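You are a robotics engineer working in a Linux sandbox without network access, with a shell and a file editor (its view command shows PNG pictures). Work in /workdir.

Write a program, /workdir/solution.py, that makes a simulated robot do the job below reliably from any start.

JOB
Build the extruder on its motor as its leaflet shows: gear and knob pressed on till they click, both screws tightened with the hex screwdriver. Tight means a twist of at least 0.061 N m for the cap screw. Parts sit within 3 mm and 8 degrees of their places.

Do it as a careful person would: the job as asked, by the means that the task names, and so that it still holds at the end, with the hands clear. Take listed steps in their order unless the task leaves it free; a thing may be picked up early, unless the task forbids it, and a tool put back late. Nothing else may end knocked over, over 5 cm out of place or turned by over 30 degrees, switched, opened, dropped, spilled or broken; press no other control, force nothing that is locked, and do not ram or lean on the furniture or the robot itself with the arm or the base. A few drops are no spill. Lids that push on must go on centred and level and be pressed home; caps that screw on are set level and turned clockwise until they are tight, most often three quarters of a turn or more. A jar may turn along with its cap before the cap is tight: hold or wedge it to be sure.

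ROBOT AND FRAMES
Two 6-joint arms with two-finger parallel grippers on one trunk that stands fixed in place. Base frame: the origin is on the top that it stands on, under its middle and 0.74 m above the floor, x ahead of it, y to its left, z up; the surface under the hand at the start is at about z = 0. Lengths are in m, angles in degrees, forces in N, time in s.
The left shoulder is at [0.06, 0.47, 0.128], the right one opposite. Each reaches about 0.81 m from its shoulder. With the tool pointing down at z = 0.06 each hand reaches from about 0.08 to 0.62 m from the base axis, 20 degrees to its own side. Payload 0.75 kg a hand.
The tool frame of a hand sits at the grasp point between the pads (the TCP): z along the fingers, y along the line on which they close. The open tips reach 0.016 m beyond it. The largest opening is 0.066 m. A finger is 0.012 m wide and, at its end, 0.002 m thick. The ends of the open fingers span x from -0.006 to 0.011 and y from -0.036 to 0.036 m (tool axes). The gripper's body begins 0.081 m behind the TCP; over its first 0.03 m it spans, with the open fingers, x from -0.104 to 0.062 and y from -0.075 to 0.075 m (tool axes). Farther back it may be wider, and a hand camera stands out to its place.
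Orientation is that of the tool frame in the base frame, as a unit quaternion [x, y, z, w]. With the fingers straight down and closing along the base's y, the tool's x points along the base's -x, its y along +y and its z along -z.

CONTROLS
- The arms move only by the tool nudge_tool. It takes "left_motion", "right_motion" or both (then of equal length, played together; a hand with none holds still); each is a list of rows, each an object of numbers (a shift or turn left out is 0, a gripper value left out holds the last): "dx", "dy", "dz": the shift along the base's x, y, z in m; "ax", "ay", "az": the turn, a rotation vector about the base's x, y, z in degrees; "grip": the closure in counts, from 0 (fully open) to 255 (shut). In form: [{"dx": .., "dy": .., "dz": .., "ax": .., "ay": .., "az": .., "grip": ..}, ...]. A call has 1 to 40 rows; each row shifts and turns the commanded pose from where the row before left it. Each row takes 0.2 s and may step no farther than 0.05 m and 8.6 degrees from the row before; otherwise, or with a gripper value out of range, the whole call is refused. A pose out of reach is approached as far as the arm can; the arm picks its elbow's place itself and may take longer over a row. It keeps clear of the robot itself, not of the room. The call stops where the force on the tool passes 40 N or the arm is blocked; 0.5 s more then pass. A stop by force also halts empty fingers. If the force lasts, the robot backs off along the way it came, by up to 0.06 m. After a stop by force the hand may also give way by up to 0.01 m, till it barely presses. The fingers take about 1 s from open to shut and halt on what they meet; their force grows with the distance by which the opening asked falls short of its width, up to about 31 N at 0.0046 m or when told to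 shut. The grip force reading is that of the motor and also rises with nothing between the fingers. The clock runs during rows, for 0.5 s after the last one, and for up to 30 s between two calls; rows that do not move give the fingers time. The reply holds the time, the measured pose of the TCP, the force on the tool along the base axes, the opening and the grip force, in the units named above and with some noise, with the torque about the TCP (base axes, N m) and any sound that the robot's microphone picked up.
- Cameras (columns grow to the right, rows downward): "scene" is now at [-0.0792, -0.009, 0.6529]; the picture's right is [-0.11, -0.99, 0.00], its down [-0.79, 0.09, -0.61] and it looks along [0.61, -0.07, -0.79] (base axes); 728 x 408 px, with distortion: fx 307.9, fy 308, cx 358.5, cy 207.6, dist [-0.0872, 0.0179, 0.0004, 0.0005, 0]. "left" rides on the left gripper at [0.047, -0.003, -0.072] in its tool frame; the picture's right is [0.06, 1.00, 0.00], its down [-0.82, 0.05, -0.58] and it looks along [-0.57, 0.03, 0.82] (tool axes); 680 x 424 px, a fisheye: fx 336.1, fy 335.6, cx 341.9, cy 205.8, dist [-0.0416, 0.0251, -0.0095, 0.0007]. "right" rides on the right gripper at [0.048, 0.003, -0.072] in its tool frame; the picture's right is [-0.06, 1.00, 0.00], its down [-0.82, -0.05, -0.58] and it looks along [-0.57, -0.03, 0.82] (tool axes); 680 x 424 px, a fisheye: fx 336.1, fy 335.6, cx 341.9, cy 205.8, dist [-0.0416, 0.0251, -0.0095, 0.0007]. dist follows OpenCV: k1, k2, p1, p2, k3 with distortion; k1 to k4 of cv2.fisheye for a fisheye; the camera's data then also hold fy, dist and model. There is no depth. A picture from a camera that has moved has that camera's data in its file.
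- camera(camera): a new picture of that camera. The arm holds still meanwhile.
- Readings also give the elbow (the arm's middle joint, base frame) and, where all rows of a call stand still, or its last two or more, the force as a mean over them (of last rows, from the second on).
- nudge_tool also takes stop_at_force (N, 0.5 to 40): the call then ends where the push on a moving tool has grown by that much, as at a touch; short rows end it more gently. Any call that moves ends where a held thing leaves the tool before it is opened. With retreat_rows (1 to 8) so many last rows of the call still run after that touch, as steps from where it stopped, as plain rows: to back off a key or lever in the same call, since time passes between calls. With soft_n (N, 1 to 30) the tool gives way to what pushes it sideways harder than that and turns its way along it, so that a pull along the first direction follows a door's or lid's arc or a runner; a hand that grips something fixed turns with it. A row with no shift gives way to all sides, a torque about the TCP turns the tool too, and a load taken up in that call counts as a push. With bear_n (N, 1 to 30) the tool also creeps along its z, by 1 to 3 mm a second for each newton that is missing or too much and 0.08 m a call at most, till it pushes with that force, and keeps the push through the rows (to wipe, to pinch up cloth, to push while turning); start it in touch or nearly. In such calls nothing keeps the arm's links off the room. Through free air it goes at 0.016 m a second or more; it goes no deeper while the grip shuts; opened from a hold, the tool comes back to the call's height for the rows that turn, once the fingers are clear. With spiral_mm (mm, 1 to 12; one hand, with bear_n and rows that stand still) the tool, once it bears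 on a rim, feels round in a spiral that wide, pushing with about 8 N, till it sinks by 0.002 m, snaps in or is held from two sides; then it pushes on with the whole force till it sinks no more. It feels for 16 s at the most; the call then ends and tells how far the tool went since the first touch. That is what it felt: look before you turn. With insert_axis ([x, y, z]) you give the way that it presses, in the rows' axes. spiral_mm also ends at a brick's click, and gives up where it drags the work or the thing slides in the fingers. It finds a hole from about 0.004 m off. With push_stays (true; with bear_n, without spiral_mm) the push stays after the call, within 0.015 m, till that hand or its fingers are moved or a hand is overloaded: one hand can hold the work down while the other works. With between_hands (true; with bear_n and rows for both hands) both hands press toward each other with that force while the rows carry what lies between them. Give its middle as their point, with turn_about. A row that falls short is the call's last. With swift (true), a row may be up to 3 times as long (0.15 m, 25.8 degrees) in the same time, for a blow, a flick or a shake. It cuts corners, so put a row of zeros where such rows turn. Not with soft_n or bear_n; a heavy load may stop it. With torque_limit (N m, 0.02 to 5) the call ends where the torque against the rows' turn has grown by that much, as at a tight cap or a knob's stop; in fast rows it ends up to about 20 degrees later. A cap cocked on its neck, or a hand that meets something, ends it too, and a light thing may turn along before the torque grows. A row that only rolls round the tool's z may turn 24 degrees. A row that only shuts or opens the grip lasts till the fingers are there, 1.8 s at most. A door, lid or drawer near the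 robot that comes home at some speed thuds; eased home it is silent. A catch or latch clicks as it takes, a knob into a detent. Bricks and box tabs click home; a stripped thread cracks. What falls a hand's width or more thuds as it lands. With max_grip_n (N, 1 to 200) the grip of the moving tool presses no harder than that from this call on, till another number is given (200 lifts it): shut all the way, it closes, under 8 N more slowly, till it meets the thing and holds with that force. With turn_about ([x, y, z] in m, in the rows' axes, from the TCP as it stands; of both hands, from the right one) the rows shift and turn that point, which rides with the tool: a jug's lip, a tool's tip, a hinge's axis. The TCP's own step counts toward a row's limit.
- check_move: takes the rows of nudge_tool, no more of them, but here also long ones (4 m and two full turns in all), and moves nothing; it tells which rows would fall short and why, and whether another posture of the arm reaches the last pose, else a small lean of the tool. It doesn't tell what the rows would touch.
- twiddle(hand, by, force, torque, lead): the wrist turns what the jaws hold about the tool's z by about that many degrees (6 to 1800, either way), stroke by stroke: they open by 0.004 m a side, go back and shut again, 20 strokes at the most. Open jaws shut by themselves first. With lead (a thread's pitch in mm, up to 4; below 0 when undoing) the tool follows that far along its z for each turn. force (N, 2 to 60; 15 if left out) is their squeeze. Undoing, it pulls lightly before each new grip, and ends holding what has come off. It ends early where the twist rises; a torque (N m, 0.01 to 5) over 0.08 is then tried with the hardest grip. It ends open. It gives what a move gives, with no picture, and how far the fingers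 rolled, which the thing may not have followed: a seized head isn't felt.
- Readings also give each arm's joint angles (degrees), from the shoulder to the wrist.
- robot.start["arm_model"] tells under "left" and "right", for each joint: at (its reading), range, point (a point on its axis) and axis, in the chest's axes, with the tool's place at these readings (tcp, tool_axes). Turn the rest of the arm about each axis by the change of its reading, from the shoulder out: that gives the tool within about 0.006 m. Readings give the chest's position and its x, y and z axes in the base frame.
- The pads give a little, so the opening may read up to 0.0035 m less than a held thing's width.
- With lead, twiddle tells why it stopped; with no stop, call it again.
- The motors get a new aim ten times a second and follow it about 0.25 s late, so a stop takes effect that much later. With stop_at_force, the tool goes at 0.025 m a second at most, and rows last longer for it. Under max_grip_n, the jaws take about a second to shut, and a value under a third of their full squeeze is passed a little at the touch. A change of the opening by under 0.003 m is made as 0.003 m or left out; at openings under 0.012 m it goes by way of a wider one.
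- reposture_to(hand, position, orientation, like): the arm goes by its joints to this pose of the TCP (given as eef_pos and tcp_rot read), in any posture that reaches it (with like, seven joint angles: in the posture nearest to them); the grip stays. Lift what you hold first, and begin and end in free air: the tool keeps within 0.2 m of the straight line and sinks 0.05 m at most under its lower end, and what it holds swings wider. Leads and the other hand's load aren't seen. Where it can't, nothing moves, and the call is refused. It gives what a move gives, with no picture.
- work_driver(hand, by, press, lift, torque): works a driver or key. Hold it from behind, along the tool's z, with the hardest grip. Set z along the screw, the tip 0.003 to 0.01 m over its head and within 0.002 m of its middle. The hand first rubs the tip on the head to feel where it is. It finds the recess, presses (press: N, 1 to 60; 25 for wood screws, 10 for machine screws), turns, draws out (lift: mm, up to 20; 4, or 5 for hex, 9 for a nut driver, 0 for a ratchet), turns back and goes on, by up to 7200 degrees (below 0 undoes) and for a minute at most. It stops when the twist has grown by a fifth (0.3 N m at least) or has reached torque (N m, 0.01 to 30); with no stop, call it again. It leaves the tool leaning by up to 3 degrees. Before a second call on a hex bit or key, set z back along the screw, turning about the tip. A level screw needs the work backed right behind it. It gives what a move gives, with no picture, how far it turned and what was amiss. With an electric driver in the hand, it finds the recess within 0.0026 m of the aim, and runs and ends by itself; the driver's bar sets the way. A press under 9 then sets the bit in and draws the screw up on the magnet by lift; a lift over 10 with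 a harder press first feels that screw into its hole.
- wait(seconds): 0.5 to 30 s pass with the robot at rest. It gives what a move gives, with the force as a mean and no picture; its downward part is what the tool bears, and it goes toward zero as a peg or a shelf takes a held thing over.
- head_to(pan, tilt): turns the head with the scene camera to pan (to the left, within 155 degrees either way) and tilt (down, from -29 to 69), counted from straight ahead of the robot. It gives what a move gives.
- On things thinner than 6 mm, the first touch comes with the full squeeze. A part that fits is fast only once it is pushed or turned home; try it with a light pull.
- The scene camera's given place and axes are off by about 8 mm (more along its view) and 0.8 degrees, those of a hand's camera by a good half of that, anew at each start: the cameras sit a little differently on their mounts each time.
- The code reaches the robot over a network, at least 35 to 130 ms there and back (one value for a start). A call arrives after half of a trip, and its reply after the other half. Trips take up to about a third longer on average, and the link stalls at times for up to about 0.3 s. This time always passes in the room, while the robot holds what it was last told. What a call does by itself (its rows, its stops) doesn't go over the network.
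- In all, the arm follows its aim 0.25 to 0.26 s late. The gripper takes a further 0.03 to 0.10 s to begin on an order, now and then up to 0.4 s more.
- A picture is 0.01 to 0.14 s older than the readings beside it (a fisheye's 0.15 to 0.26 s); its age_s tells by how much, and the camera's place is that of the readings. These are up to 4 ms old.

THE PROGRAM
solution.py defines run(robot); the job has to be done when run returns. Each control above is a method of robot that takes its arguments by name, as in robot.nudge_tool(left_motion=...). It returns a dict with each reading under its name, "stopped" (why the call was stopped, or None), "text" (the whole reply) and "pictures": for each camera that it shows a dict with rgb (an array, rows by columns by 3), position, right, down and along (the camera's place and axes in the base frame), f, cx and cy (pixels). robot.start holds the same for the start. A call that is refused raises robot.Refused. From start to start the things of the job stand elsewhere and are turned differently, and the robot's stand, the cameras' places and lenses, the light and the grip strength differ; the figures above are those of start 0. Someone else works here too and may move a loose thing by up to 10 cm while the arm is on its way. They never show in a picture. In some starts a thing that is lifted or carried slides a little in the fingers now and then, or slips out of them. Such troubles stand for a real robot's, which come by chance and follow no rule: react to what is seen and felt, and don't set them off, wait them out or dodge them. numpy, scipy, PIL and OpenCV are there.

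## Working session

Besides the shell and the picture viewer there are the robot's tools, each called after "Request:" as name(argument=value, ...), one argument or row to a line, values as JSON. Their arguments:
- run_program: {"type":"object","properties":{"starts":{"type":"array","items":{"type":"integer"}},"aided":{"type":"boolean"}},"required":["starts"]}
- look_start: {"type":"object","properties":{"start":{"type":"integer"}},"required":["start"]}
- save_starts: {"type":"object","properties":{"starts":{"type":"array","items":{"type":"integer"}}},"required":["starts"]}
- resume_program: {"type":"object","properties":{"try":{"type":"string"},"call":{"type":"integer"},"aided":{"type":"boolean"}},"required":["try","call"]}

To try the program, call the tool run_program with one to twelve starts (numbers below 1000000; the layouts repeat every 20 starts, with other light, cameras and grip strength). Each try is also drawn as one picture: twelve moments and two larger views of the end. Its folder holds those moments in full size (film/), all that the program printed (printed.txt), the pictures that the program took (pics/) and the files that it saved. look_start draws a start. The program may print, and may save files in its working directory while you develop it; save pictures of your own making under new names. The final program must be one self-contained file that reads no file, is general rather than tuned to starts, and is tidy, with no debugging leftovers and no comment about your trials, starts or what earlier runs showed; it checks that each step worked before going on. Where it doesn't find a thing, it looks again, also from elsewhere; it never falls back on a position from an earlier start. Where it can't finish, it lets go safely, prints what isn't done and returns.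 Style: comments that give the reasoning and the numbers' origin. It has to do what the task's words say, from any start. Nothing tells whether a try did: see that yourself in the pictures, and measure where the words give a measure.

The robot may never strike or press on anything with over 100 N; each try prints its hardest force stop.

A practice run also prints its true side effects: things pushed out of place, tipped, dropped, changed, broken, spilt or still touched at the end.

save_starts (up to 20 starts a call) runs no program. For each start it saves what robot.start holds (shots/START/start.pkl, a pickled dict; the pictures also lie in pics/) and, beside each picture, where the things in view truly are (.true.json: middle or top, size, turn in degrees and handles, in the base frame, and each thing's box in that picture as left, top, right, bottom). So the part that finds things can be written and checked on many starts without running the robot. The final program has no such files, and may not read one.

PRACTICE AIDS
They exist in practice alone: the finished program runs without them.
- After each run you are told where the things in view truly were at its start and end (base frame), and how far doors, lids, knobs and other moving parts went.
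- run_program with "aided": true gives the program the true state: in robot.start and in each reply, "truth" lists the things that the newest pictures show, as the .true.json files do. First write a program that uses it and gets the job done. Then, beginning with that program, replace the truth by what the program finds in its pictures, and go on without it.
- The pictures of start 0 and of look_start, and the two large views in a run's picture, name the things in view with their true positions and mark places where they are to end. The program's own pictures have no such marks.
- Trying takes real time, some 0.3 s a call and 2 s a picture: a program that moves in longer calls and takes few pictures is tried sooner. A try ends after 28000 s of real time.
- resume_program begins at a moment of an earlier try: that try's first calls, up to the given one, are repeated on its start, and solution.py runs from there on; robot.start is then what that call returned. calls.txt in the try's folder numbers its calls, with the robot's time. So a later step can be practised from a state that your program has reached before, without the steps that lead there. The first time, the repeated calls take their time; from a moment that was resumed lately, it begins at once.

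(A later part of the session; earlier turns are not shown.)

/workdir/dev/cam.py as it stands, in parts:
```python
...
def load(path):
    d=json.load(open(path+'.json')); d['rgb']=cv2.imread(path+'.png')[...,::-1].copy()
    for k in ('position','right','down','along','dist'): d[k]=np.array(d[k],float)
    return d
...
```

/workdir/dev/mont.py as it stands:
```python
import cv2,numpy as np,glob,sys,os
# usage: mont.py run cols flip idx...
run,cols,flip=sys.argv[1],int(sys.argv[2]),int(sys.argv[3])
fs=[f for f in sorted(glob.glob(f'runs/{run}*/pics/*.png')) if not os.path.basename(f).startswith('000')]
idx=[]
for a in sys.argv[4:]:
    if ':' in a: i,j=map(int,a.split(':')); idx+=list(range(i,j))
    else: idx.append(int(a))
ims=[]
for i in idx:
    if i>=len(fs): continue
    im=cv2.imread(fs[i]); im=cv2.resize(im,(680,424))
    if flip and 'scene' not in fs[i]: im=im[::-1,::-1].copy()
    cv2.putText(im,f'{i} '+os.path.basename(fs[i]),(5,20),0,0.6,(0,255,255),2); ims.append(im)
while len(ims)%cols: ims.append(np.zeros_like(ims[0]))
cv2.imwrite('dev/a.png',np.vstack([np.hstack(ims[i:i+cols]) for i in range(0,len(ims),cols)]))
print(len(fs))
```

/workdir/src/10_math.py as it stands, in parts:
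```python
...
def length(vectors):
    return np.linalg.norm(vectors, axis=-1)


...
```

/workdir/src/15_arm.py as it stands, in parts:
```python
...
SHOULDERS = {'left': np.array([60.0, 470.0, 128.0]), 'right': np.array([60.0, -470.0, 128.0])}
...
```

View /workdir/dev/a.png

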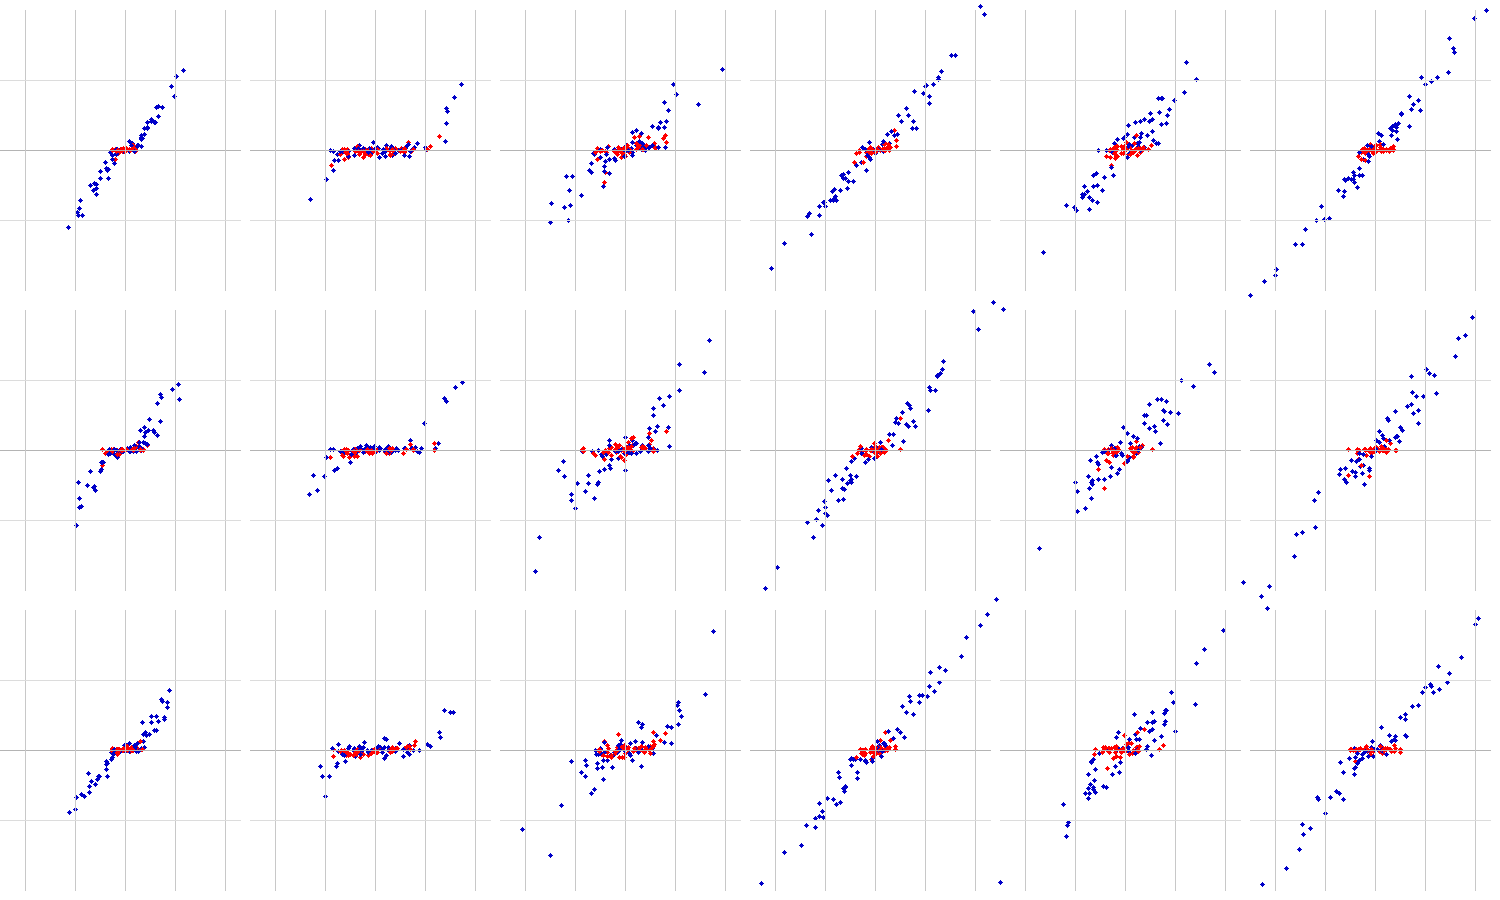

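```bash
cd /workdir; python3 dev/mont.py 005 3 1 15 17 19 20 21 12; python3 -c "
import cv2;a=cv2.imread('dev/a.png');cv2.imwrite('dev/a.png',(255*(a/255.)**(1/1.6)).astype('uint8'))"; grep -n camera runs/005_start0/calls.txt | tail -4 | cut -c1-200
```

```text
23
91:91 109.5 s camera
94:94 114.4 s camera
96:96 117.6 s camera
98:98 118.8 s camera
```

View /workdir/dev/a.png

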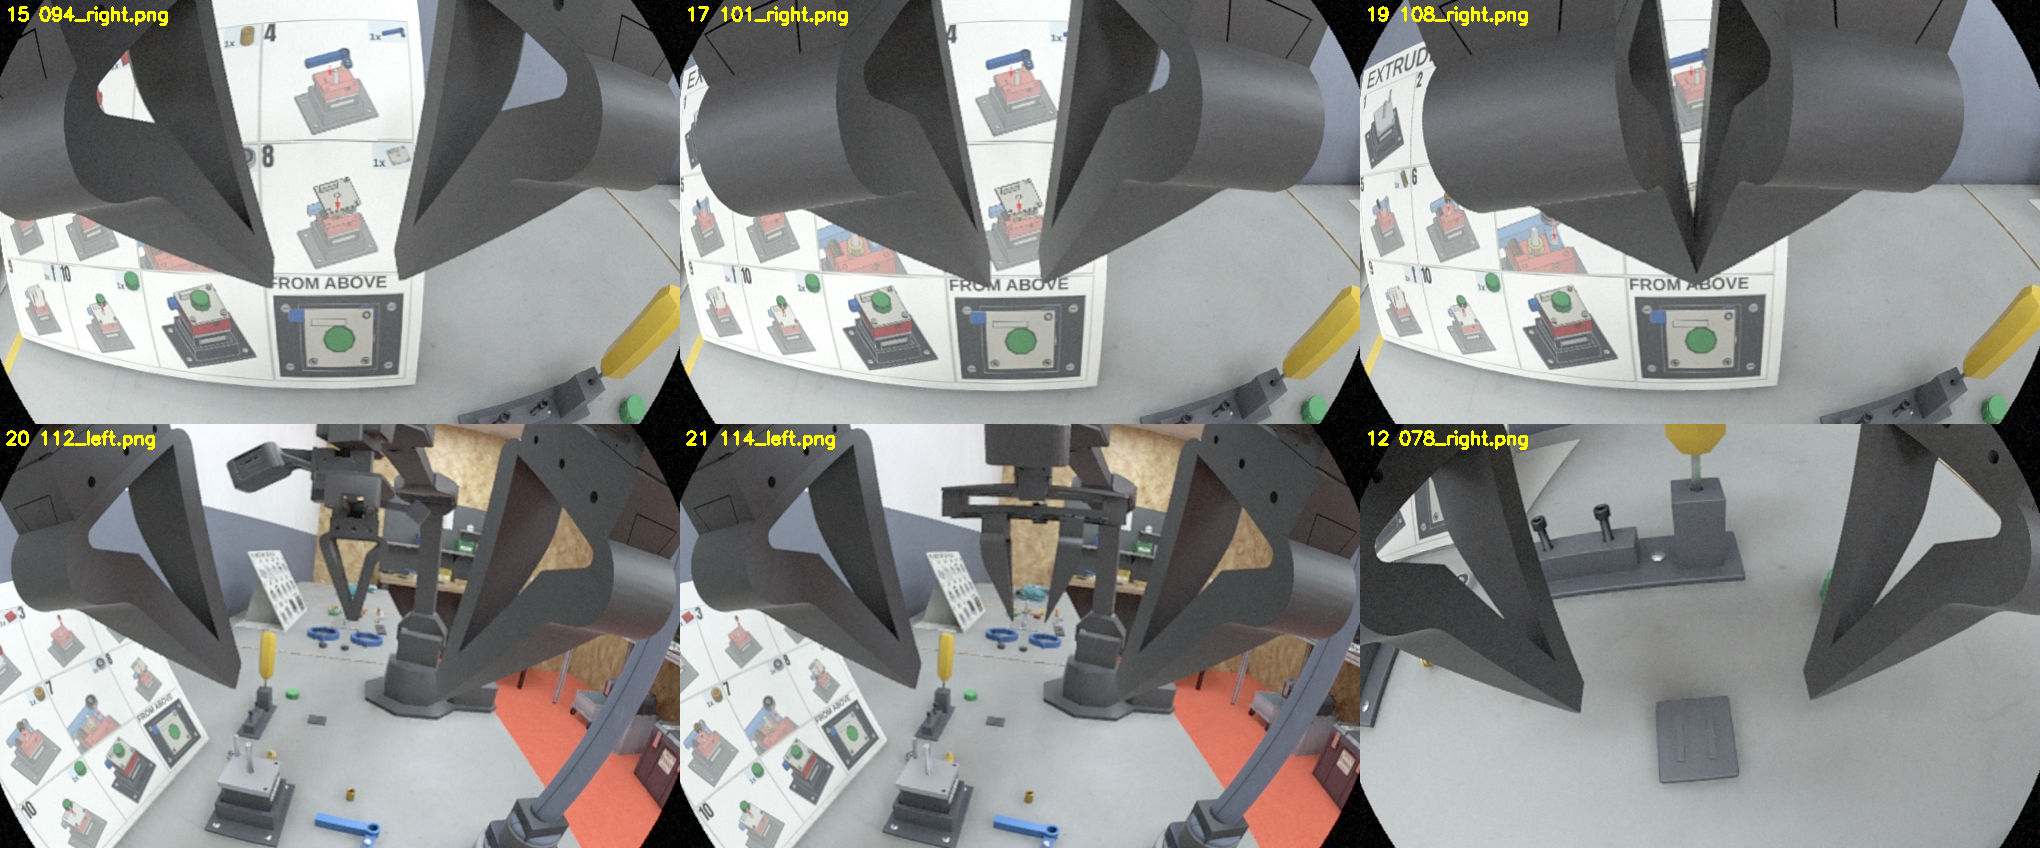

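```bash
cd /workdir/dev; cat > lay2.py <<'EOF'
from lib import *
import collections
for s in range(20):
    T={}
    for f in glob.glob(f'../shots/{s}/pics/*.true.json'):
        for t in json.load(open(f))['things']: T.setdefault(t['name'],t)
    d=np.array(T['hex screwdriver']['centre'][:2])*1000; M=d+(-50,251)
    r=lambda p,h:int(length(np.array(p)-SHOULDERS[h][:2]))
    out=[]
    for n in ('extruder body','pivot bush','tension lever','pressure spring','drive gear','idler bearing','extruder cover','feed knob'):
        if n not in T: out.append(n.split()[1][:4]+' ?'); continue
        p=np.array(T[n]['centre'][:2])*1000; out.append(f"{n.split()[1][:4]} {int(p[0]-M[0]):4d},{int(p[1]-M[1]):4d} {'L' if r(p,'left')<575 else '-'}{'R' if r(p,'right')<575 else '-'}")
    lf=T['extruder leaflet']
    print(s,M.astype(int),'scr L',r(M+(-23.5,23.5),'left'),r(M+(-23.5,-23.5),'left'),'R',r(M+(-23.5,23.5),'right'),r(M+(-23.5,-23.5),'right'),'leaf',(np.array(lf['centre'][:2])*1000-M).astype(int),int(lf['yaw']),'|',' '.join(out))
EOF
python3 lay2.py
```

```text
0 [293 -80] scr L 566 610 R 463 422 leaf [215  82] -94 | body  -99, 278 L- bush -117, -45 -R leve -115,  20 LR spri    0,-104 -R gear  -99,  81 LR bear   54, -95 -R cove  -35, 136 LR knob   14,-321 -R
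1 [343 -80] scr L 586 629 R 488 449 leaf [275  38] -92 | body   67, 165 L- bush  -40,-120 -R leve  148, 321 L- spri    3,-303 -R gear  136,  74 -- bear   54, -92 -R cove -235, 142 LR knob  110,-127 -R
2 [343 -30] scr L 542 584 R 531 490 leaf [266  64] -86 | body -137,  73 LR bush   64,  77 L- leve -159, -82 -R spri  107,  25 -- gear    0, 111 L- bear   55,-100 -R cove   15, 283 L- knob   77, -28 -R
3 [343  70] scr L 457 496 R 620 578 leaf [268   7] -92 | body  103,   2 L- bush  114,-174 -R leve   15, 172 L- spri   33, 102 L- gear  105, 129 L- bear  116,-232 -R cove  108, 301 L- knob  -68,-186 -R
4 [293 -30] scr L 520 563 R 508 466 leaf [262  79] -88 | body   31, 171 L- bush -219, -97 -R leve   97,  36 L- spri -116,-265 -R gear  -99, 111 LR bear -160,-304 -R cove -140, 176 L- knob -228,-209 -R
5 [343 -30] scr L 542 584 R 531 490 leaf [226 128] -90 | body   71, -92 -R bush   -7, 224 L- leve -136, 271 L- spri  -97,-181 -R gear  182,-246 -R bear   35, 174 L- cove    7,  95 L- knob -199, -30 LR
6 [293  20] scr L 475 517 R 554 511 leaf [ 245 -124] -92 | body  -22, 131 L- bush  -83,-203 -R leve -156, 183 L- spri   86,  14 L- gear  -55, -11 LR bear   70,-100 -R cove  175, 213 L- knob -112, -79 LR
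7 [343 -80] scr L 586 629 R 488 449 leaf [278  17] -91 | body   -5, 212 L- bush -155, -42 -R leve -124, 116 LR spri  137, -27 -R gear  120, -62 -R bear -112,-258 -R cove  -73, -90 -R knob   -1,-294 -R
8 [343 -30] scr L 542 584 R 531 490 leaf [239   9] -91 | body -125,  52 LR bush   62, 317 L- leve  -21, 147 L- spri  101,  35 -- gear  -23,-338 -R bear   36, 173 L- cove   77, -77 -R knob   43,  81 L-
9 [343  70] scr L 457 496 R 620 578 leaf [276 121] -92 | body   -2, 161 L- bush   80,  24 L- leve -130,  63 L- spri   -8,-159 -R gear   58,-322 -R bear  104, -58 -- cove    5, 262 L- knob -127, -61 LR
10 [343 -80] scr L 586 629 R 488 449 leaf [258 -73] -87 | body -136, 228 L- bush -228,  23 LR leve  -43, 233 L- spri  103, -80 -R gear  -71,  79 LR bear -147,-113 -R cove  102, 210 L- knob  111,-140 -R
11 [293  20] scr L 475 517 R 554 511 leaf [257  81] -86 | body -124, -83 LR bush   50,-143 -R leve -154, 122 L- spri -123,-169 -R gear  -73,-158 -R bear  -10,-102 -R cove  -17, 159 L- knob  100,  38 L-
12 [293  20] scr L 475 517 R 554 511 leaf [277  13] -89 | body  -52, 124 L- bush   86, -13 LR leve -273,  93 L- spri   94,  48 L- gear  -92,-101 LR bear -130, -45 LR cove  102, 130 L- knob   56, -98 -R
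13 [343 -30] scr L 542 584 R 531 490 leaf [264 -47] -94 | body   72, 251 L- bush   47,  51 L- leve  -33, 189 L- spri   58,-107 -R gear   80,  -2 -R bear -126, 152 L- cove -119, -25 LR knob -131,-262 -R
14 [ 293 -130] scr L 613 657 R 419 379 leaf [274  54] -90 | body -182,  83 LR bush -125,  87 LR leve   73, 148 L- spri  123,  16 -R gear  -22,-122 -R bear  106,-108 -R cove    7, 247 L- knob -181,-151 -R
15 [343 -30] scr L 542 584 R 531 490 leaf [254  -2] -90 | body -215, -22 LR bush  149, 252 L- leve -142, 155 L- spri   51,-129 -R gear -117,-176 -R bear  -74,-134 -R cove   64, 171 L- knob   95,  -7 -R
16 [293  20] scr L 475 517 R 554 511 leaf [279 -10] -89 | body -100, 179 L- bush -191, 251 L- leve   31, 125 L- spri   14,-112 -R gear  140, -70 -R bear  136,-188 -R cove   18, 263 L- knob -192,  32 LR
17 [293 -80] scr L 566 610 R 463 422 leaf [262   4] -90 | body   25, 135 L- bush  121,-123 -R leve -195, 134 LR spri -110,-109 -R gear   71,   3 -R bear  -41,-168 -R cove -132, -44 -R knob  -63,-120 -R
18 [343 -30] scr L 542 584 R 531 490 leaf [255  52] -90 | body   26, 141 L- bush  -34, 138 L- leve -146, 180 L- spri -124,-191 -R gear -265,-173 -R bear -115, -20 LR cove   55, 259 L- knob   89,  36 --Traceback (most recent call last):
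  File "/workdir/dev/lay2.py", line 13, in <module>
    lf=T['extruder leaflet']
       ~^^^^^^^^^^^^^^^^^^^^
KeyError: 'extruder leaflet'
```

```bash
cd /workdir; ls; ls dev src runs; cat src/10_math.py src/15_arm.py
```

```text
dev
pics
runs
shots
solution.py
src
start0
dev:
a.png
an1.py
b.png
ba0.py
ba1.py
base.py
bundle.py
c.png
cam.py
dyn.py
dyn2.py
exp1.py
fing.py
fing2.py
fing3.py
fing4.py
gn.py
kin0.pkl
kin0.py
kin1.py
kin2.py
kin3.py
kin4.pkl
kin4.py
kin5.py
kin6.py
kin7.pkl
kin7.py
kin8.py
lay.py
lay2.py
lib.py
m0.png
m12.png
m18.png
m6.png
masks.py
mont.py
mot.py
p2.py
parts.py
pick.py
zoom.py

runs:
002_start1
003_start0
004_start0
005_start0
006_start1
006_start2
006_start4
006_start6
007_start2
007_start4
007_start6

src:
10_math.py
15_arm.py
20_shape.py
30_view.py
from itertools import combinations, product

import cv2
import numpy as np
from scipy.spatial import ConvexHull, cKDTree
from scipy.spatial.transform import Rotation

# Lengths are in mm and angles in degrees throughout; only the calls to the robot use metres.
# A pose is a 4 x 4 matrix that takes points from a thing's own frame into its parent's.


def turn(vector):
    """Rotation matrix of a rotation vector in degrees."""
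    return cv2.Rodrigues(np.radians(np.asarray(vector, float)))[0]


def turn_of(matrix):
    return Rotation.from_matrix(matrix[:3, :3]).as_rotvec(degrees=True)


def pose(place=(0, 0, 0), rotation=np.eye(3)):
    result = np.eye(4)
    result[:3, :3], result[:3, 3] = rotation, place
    return result


def upright(x, y, z=0.0, yaw=0.0):
    return pose((x, y, z), turn((0, 0, yaw)))


def twist(six):
    """Pose of a shift and a rotation vector."""
    return pose(six[:3], turn(six[3:]))


def twist_of(matrix):
    return np.r_[matrix[:3, 3], turn_of(matrix)]


def inverse(matrix):
    return pose(-matrix[:3, 3] @ matrix[:3, :3], matrix[:3, :3].T)


def moved(matrix, points):
    return np.asarray(points, float) @ matrix[:3, :3].T + matrix[:3, 3]


def yaw_of(matrix):
    return np.degrees(np.arctan2(matrix[1, 0], matrix[0, 0]))


def tilt_of(matrix):
    return np.degrees(np.arccos(np.clip(matrix[2, 2], -1, 1)))


def wrapped(angle, period=360.0):
    return (angle + period / 2) % period - period / 2


def length(vectors):
    return np.linalg.norm(vectors, axis=-1)


def unit(vectors):
    return vectors / np.maximum(length(vectors), 1e-9)[..., None]


# ---------------------------------------------------------------------------------------------
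# The arms' geometry, from robot.start["arm_model"]
# ---------------------------------------------------------------------------------------------

SHOULDERS = {'left': np.array([60.0, 470.0, 128.0]), 'right': np.array([60.0, -470.0, 128.0])}
UPPER_ARM, FOREARM, HAND = np.array([60.0, 0.0, 300.0]), 300.0, 199.7
DOWN = pose(rotation=np.diag([-1.0, 1.0, -1.0]))      # fingers straight down, closing along y


def links(hand, joints):
    """The frames after each of the six joints, and last the tool's."""
    frames, frame = [], pose(SHOULDERS[hand])
    steps = ((0, 0, 0), (0, 0, 0), UPPER_ARM, (0, 0, 0), (0, 0, FOREARM), (0, 0, 0))
    for step, axis, angle in zip(steps, (2, 1, 1, 2, 1, 2), joints):
        frame = frame @ pose(step, turn(angle * np.eye(3)[axis]))
        frames.append(frame)
    return frames + [frame @ pose((0, 0, HAND))]


def tool_at(hand, joints):
    return links(hand, joints)[-1]


def joints_for(hand, tool):
    """The joint angles that put the tool there, with the elbow up."""
    wrist = moved(tool, (0, 0, -HAND)) - SHOULDERS[hand]
    upper, kink = length(UPPER_ARM), np.arctan2(UPPER_ARM[0], UPPER_ARM[2])
    bend = np.arccos(np.clip((wrist @ wrist - upper ** 2 - FOREARM ** 2) / (2 * upper * FOREARM), -1, 1))
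    lean = np.arctan2(length(wrist[:2]), wrist[2]) - np.arctan2(FOREARM * np.sin(bend), upper + FOREARM * np.cos(bend))
    waist, shoulder, elbow = np.degrees([np.arctan2(wrist[1], wrist[0]), lean - kink, bend + kink])
    rest = (turn((0, 0, waist)) @ turn((0, shoulder + elbow, 0))).T @ tool[:3, :3]
    return np.r_[waist, shoulder, elbow, np.degrees([np.arctan2(rest[1, 2], rest[0, 2]), np.arccos(np.clip(rest[2, 2], -1, 1)),
                                                      np.arctan2(rest[2, 1], -rest[2, 0])])]
```

```bash
cd /workdir; cat src/20_shape.py src/30_view.py
```

```text
# ---------------------------------------------------------------------------------------------
# Shapes: what the things look like, as edges to find and as solids that hide them
# ---------------------------------------------------------------------------------------------

class Solid:
    """A convex solid given by its corners. Its edges are looked for unless it is plain."""

    def __init__(self, corners, plain=False):
        self.corners, self.plain = np.array(corners, float), plain
        planes = ConvexHull(self.corners).equations
        planes = planes[np.unique(np.round(planes, 3) + 0.0, axis=0, return_index=True)[1]]
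        self.normals, self.offsets = planes[:, :3], planes[:, 3]

    def heights(self, points):
        return points @ self.normals.T + self.offsets

    def distance(self, points):
        """How far outside the points lie (too little near a corner); below zero inside."""
        return self.heights(points).max(-1)

    def hides(self, points, way, margin):
        rate = way @ self.normals.T
        at = (margin - self.heights(points)) / np.where(np.abs(rate) < 1e-9, 1e-9, rate)
        leaves = rate > -1e-9
        return np.where(leaves, 0, at).max(1, initial=0) < np.where(leaves, at, 1).min(1, initial=1)

    def edges(self, spacing):
        on = np.abs(self.heights(self.corners)) < 0.01
        return [line(*self.corners[on[:, i] & on[:, j]], spacing, self.normals[i], self.normals[j])
                for i, j in combinations(range(len(self.normals)), 2) if np.sum(on[:, i] & on[:, j]) == 2]

    def sides(self, eye, spacing):
        return []


class Post:
    """A cylinder along z."""

    def __init__(self, x, y, radius, low, high, plain=False):
        self.middle, self.radius, self.low, self.high, self.plain = np.array([x, y], float), radius, low, high, plain
        self.corners = np.r_[polygon(8, radius, low), polygon(8, radius, high)] + (x, y, 0)

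    def distance(self, points):
        return np.maximum(length(points[..., :2] - self.middle) - self.radius,
                          np.maximum(self.low - points[..., 2], points[..., 2] - self.high))

    def hides(self, points, way, margin):
        off, square = points[:, :2] - self.middle, np.sum(way[:, :2] ** 2, 1) + 1e-9
        nearest = -np.sum(off * way[:, :2], 1) / square
        half = np.sqrt(np.maximum(nearest ** 2 - (np.sum(off ** 2, 1) - (self.radius + margin) ** 2) / square, 0))
        ends = (np.array([[self.low - margin], [self.high + margin]]) - points[:, 2]) / (way[:, 2] + 1e-9)
        return (np.maximum(np.maximum(ends.min(0), nearest - half), 0)
                < np.minimum(np.minimum(ends.max(0), nearest + half), 1))

    def edges(self, spacing):
        return [circle(*self.middle, self.radius, z, spacing, face) for z, face in ((self.low, -1), (self.high, 1))]

    def sides(self, eye, spacing):
        """The two lines along which the eye grazes the cylinder."""
        off = eye[:2] - self.middle
        if length(off) < 1.5 * self.radius:
            return []
        angles = np.arctan2(off[1], off[0]) + np.array([1, -1]) * np.arccos(self.radius / length(off))
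        feet = self.middle + self.radius * np.c_[np.cos(angles), np.sin(angles)]
        return [line((*foot, self.low), (*foot, self.high), spacing) for foot in feet]


def box(x0, x1, y0, y1, z0, z1, yaw=0.0, plain=False):
    return Solid(moved(upright(0, 0, 0, yaw), list(product((x0, x1), (y0, y1), (z0, z1)))), plain)


def polygon(count, radius, z):
    angles = np.arange(count) * 2 * np.pi / count
    return np.c_[radius * np.cos(angles), radius * np.sin(angles), np.full(count, float(z))]


def line(start, end, spacing, one=np.zeros(3), other=np.zeros(3)):
    """Points along an edge, with its direction and the normals of the two faces that meet in it."""
    start, end = np.array(start, float), np.array(end, float)
    count = max(1, int(length(end - start) / spacing))
    points = start + (np.arange(count)[:, None] + 0.5) / count * (end - start)
    return (points, *(np.tile(v, (count, 1)) for v in (unit(end - start), one, other)))


def circle(x, y, radius, z, spacing, face=0):
    out = polygon(max(16, int(2 * np.pi * radius / spacing)), 1.0, 0.0)
    return ([x, y, z] + radius * out, np.cross([0, 0, 1], out), out * abs(face), np.tile([0.0, 0.0, face], (len(out), 1)))


class Shape:
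    """A rigid thing made of solids, with rings (x, y, radius, z) and lines marked on it."""

    def __init__(self, solids=(), rings=(), lines=(), spacing=1.2):
        self.solids, self.spacing = list(solids), spacing
        parts = []
        for points, along, one, other in (e for s in self.solids if not s.plain for e in s.edges(spacing)):
            # Where two solids are flush or run into each other there is no edge to see.
            real = np.all([self.distance(points + 0.15 * unit(side)) > 0
                           for side in (one + other, one - 0.9 * other * np.sum(one * other, 1)[:, None] - 0.5 * other,
                                        other - 0.9 * one * np.sum(one * other, 1)[:, None] - 0.5 * one)], axis=0)
            parts.append((points[real], along[real], one[real], other[real]))
        parts += [circle(*ring, spacing) for ring in rings] + [line(a, b, spacing) for a, b in lines]
        self.points, self.along, self.one, self.other = (np.concatenate(c) for c in zip(np.zeros((4, 0, 3)), *parts))

    def distance(self, points):
        return np.min([solid.distance(points) for solid in self.solids], axis=0)

    def hides(self, points, eye, margin=-0.05):
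        """Which of the points have one of the solids between them and the eye."""
        hidden = np.zeros(len(points), bool)
        for solid in self.solids:
            hidden |= solid.hides(points, eye - points, margin)
        return hidden

    def edges(self, eye):
        """Edge points, their directions, whether each is seen from the eye, and whether it is a fold
        between two faces in view, which has less contrast than an outline."""
        sides = [side for s in self.solids if not s.plain for side in s.sides(eye, self.spacing)]
        points, along, one, other = (np.concatenate(c) for c in zip((self.points, self.along, self.one, self.other), *sides))
        one, other = np.sum((eye - points) * one, 1), np.sum((eye - points) * other, 1)
        return points, along, (np.maximum(one, other) >= 0) & ~self.hides(points, eye), (one > 0) & (other > 0)


# ---------------------------------------------------------------------------------------------
# Pictures: projecting shapes into them and fitting a shape's pose to the edges seen
# ---------------------------------------------------------------------------------------------

class View:
    """One picture with its lens. Poses handed to it are in the camera's frame."""

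    def __init__(self, picture):
        self.rgb = np.ascontiguousarray(picture['rgb'])
        self.size = np.array(self.rgb.shape[1::-1])
        self.focal = np.array([picture['f'], picture['fy']], float)
        self.centre = np.array([picture['cx'], picture['cy']], float)
        self.dist = np.array(picture['dist'], float)
        self.fisheye = picture['model'] == 'fisheye'
        u, _, v = np.linalg.svd(np.array([picture['right'], picture['down'], picture['along']], float).T)
        self.told = pose(1000 * np.array(picture['position'], float), u @ v)
        self.smooth = cv2.GaussianBlur(self.rgb.astype(np.float32), (0, 0), 0.7)
        self.free = np.ones(self.rgb.shape[:2], np.uint8)
        if self.fisheye:
            # The lens's picture ends in a black circle about 1.03 focal lengths from its middle.
            self.free[:] = 0
            cv2.circle(self.free, tuple(int(c) for c in self.centre), int(self.focal[0]), 1, -1)
        self.free[:3] = self.free[-3:] = self.free[:, :3] = self.free[:, -3:] = 0
        self._maps = None

    def project(self, points):
        k = self.dist
        if self.fisheye:
            off = length(points[..., :2])
            angle = np.arctan2(off, points[..., 2])
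            s = angle ** 2
            scale = angle * (1 + s * (k[0] + s * (k[1] + s * (k[2] + s * k[3])))) / np.maximum(off, 1e-9)
            flat = points[..., :2] * scale[..., None]
        else:
            flat = points[..., :2] / np.maximum(points[..., 2:], 1.0)
            x, y, s = flat[..., 0], flat[..., 1], np.sum(flat ** 2, -1)
            flat = (flat * (1 + s * (k[0] + s * (k[1] + s * k[4])))[..., None]
                    + np.stack([2 * k[2] * x * y + k[3] * (s + 2 * x * x), k[2] * (s + 2 * y * y) + 2 * k[3] * x * y], -1))
        return flat * self.focal + self.centre

    def rays(self, pixels):
        flat = ((np.reshape(pixels, (-1, 1, 2)) - self.centre) / self.focal).astype(float)
        undo = cv2.fisheye.undistortPoints if self.fisheye else cv2.undistortPoints
        return unit(np.c_[undo(flat, np.eye(3), self.dist)[:, 0], np.ones(len(flat))])

    def shows(self, pixels):
        """Which pixels lie in the picture and clear of the fingers."""
        at = np.clip(np.round(pixels), 0, self.size - 1).astype(int)
        return self.free[at[..., 1], at[..., 0]] > 0

    def colours(self, pixels):
        pixels = np.float32(pixels)
        return cv2.remap(self.smooth, pixels[..., 0], pixels[..., 1], cv2.INTER_CUBIC, borderMode=cv2.BORDER_REPLICATE)

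    def outline(self, shape, at, others=()):
        """The shape's edge points in view: in its own frame, as pixels, with the edges' normals, and
        with the room along the normal, either way, till halfway to the next parallel edge."""
        points, along, seen, fold = shape.edges(inverse(at)[:3, 3])
        for other, other_at in others:
            into = inverse(other_at)
            seen[seen] = ~other.hides(moved(into @ at, points[seen]), into[:3, 3], 0.7)
        pixels = self.project(moved(at, points))
        step = self.project(moved(at, points + 0.1 * along)) - pixels
        # An edge that points almost at the camera has no direction in the picture.
        seen &= self.shows(pixels) & (length(step) * length(moved(at, points)) > 0.025 * self.focal[0])
        points, pixels, fold = points[seen], pixels[seen], fold[seen]
        normals = unit(step[seen]) @ [[0, 1], [-1, 0]]
        near = cKDTree(pixels).query_pairs(8, output_type='ndarray')
        i, j = np.r_[near, near[:, ::-1]].T
        across = np.sum((pixels[j] - pixels[i]) * normals[i], 1)
        beside = ((np.abs(np.sum(normals[i] * normals[j], 1)) > 0.95) & (length(points[i] - points[j]) > 0.9)
                  & (length(pixels[j] - pixels[i]) ** 2 - across ** 2 < 6) & (np.abs(across) > 0.4))
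        room = np.tile([-99.0, 99.0], (len(points), 1))
        np.maximum.at(room[:, 0], i[beside & (across < 0)], across[beside & (across < 0)] / 2)
        np.minimum.at(room[:, 1], i[beside & (across > 0)], across[beside & (across > 0)] / 2)
        # A fold within two pixels of a parallel edge runs into it.
        keep = ~fold | (np.abs(room).min(1) > 1.0)
        return points[keep], pixels[keep], normals[keep], room[keep]

    def nearest_edges(self, pixels, normals, spread):
        """How far along each normal the likeliest edge lies, and a weight for how clear it is."""
        offsets = np.arange(-np.ceil(2.5 * spread) - 1.5, np.ceil(2.5 * spread) + 1.6, 0.5)
        line = pixels[:, None] + offsets[:, None] * normals[:, None]
        sideways = normals[:, None] @ [[0, 1], [-1, 0]]
        colours = (self.colours(line - sideways) + self.colours(line) + self.colours(line + sideways)) / 3
        slope = length(colours[:, 2:] - colours[:, :-2])
        # Steps count in relation to the brightness, so that dark things on dark count too.
        contrast = (slope / (length(colours[:, 1:-1]) + 70))[:, 1:-1]
        left, middle, right = slope[:, :-2], slope[:, 1:-1], slope[:, 2:]
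        peak = (middle >= left) & (middle > right) & self.shows(line[:, 2:-2])
        places = offsets[2:-2] + 0.25 * (right - left) / np.maximum(2 * middle - left - right, 1e-6)
        clear = peak * contrast ** 2 / (contrast ** 2 + 0.045 ** 2)
        best = np.arange(len(pixels)), np.argmax(clear * np.exp(-0.5 * (places / spread) ** 2), axis=1)
        return np.where(clear[best] > 0, places[best], 0.0), clear[best]

    def fit(self, shape, start, expected, prior, others=(), spreads=(4, 3, 2, 1.5, 1, 1)):
        """Moves the pose from the start till the shape's edges lie on the picture's. The prior is the
        inverse covariance (shift and turn, in the shape's axes) of the expected pose."""
        at = start
        for spread in spreads:
            points, pixels, normals, room = self.outline(shape, at, others)
            if len(points) < 8:
                return Fit(at)
            found, clear = self.nearest_edges(pixels, normals, spread)
            own = (found > room[:, 0]) & (found < room[:, 1]) | (spread > 2)
            shifting = np.stack([np.sum((self.project(moved(at, points + 0.01 * axis)) - pixels) * normals, 1)
                                 for axis in np.eye(3)], 1) / 0.01
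            slopes = np.c_[shifting, np.radians(np.cross(points, shifting))]
            away, step = twist_of(inverse(expected) @ at), np.zeros(6)
            for _ in range(3):
                # Neighbouring points err together, so each counts as good to a pixel only.
                weight = own * clear / (1 + ((found - slopes @ step) / (0.6 * spread)) ** 2) ** 2
                information = slopes.T @ (slopes * weight[:, None])
                pull = slopes.T @ (weight * found)
                step = np.linalg.solve(information + prior, pull - prior @ away)
            at = at @ twist(step)
        support = clear * np.exp(-0.5 * ((found - slopes @ step) / 0.8) ** 2)
        return Fit(at, float(support.mean()), len(points), information, pull - information @ step)

    def direction_maps(self):
        """For eight directions, how clear an edge across that direction lies at each pixel."""
        if self._maps is None:
            across, down = (cv2.Sobel(self.smooth, cv2.CV_32F, i, 1 - i, scale=0.125) for i in (1, 0))
            xx, xy, yy = (np.einsum('ijk,ijk->ij', a, b) for a, b in ((across, across), (across, down), (down, down)))
            energy = xx + yy + 1e-6
            contrast = energy / (np.sqrt(np.einsum('ijk,ijk->ij', self.smooth, self.smooth)) + 70) ** 2
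            clear = contrast / (contrast + 0.045 ** 2) * self.free
            self._maps = []
            for angle in np.arange(8) * np.pi / 8:
                c, s = float(np.cos(angle)), float(np.sin(angle))
                share = (c * c * xx + 2 * c * s * xy + s * s * yy) / energy
                self._maps.append(cv2.GaussianBlur(np.float32(clear * share ** 4), (0, 0), 1.0))
        return self._maps

    def shifts(self, shape, at, reach, others=(), count=2):
        """Slides the shape's outline over the picture, up to reach pixels, and gives the best poses."""
        _, pixels, normals, _ = self.outline(shape, at, others)
        if len(pixels) < 8:
            return []
        maps, total = self.direction_maps(), np.zeros((2 * reach + 1,) * 2, np.float32)
        kinds = np.round(np.arctan2(normals[:, 1], normals[:, 0]) * 8 / np.pi).astype(int) % 8
        every = max(1, len(pixels) // 150)
        for (u, v), kind in zip(np.round(pixels[::every]).astype(int), kinds[::every]):
            patch = maps[kind][max(v - reach, 0):v + reach + 1, max(u - reach, 0):u + reach + 1]
            top, left = max(reach - v, 0), max(reach - u, 0)
            total[top:top + patch.shape[0], left:left + patch.shape[1]] += patch
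        middle, results = pixels.mean(0), []
        for _ in range(count):
            _, score, _, (u, v) = cv2.minMaxLoc(total)
            cv2.circle(total, (u, v), 5, 0, -1)
            before, after = self.rays([middle, middle + (u - reach, v - reach)])
            swing = pose(rotation=turn(np.degrees(np.cross(before, after))))
            results.append((score / len(pixels[::every]), pose((swing @ at)[:3, 3], at[:3, :3])))
        return results

    def find(self, shape, starts, prior, reach, others=(), tries=4):
        """The best fit that any of the starting poses leads to."""
        leads = [(score, at, start) for start in starts for score, at in self.shifts(shape, start, reach, others)]
        leads.sort(key=lambda lead: -lead[0])
        fits = [self.fit(shape, at, start, prior, others) for _, at, start in leads[:tries]]
        return max(fits, key=lambda fit: fit.score, default=Fit(starts[0]))


class Fit:
    """A fitted pose, the share of its edge points that the picture bears out, their number, and
    what the picture alone says: an inverse covariance and its pull on the pose."""

    def __init__(self, at, score=0.0, count=0, information=np.zeros((6, 6)), pull=np.zeros(6)):
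        self.at, self.score, self.count, self.information, self.pull = at, score, count, information, pull
```

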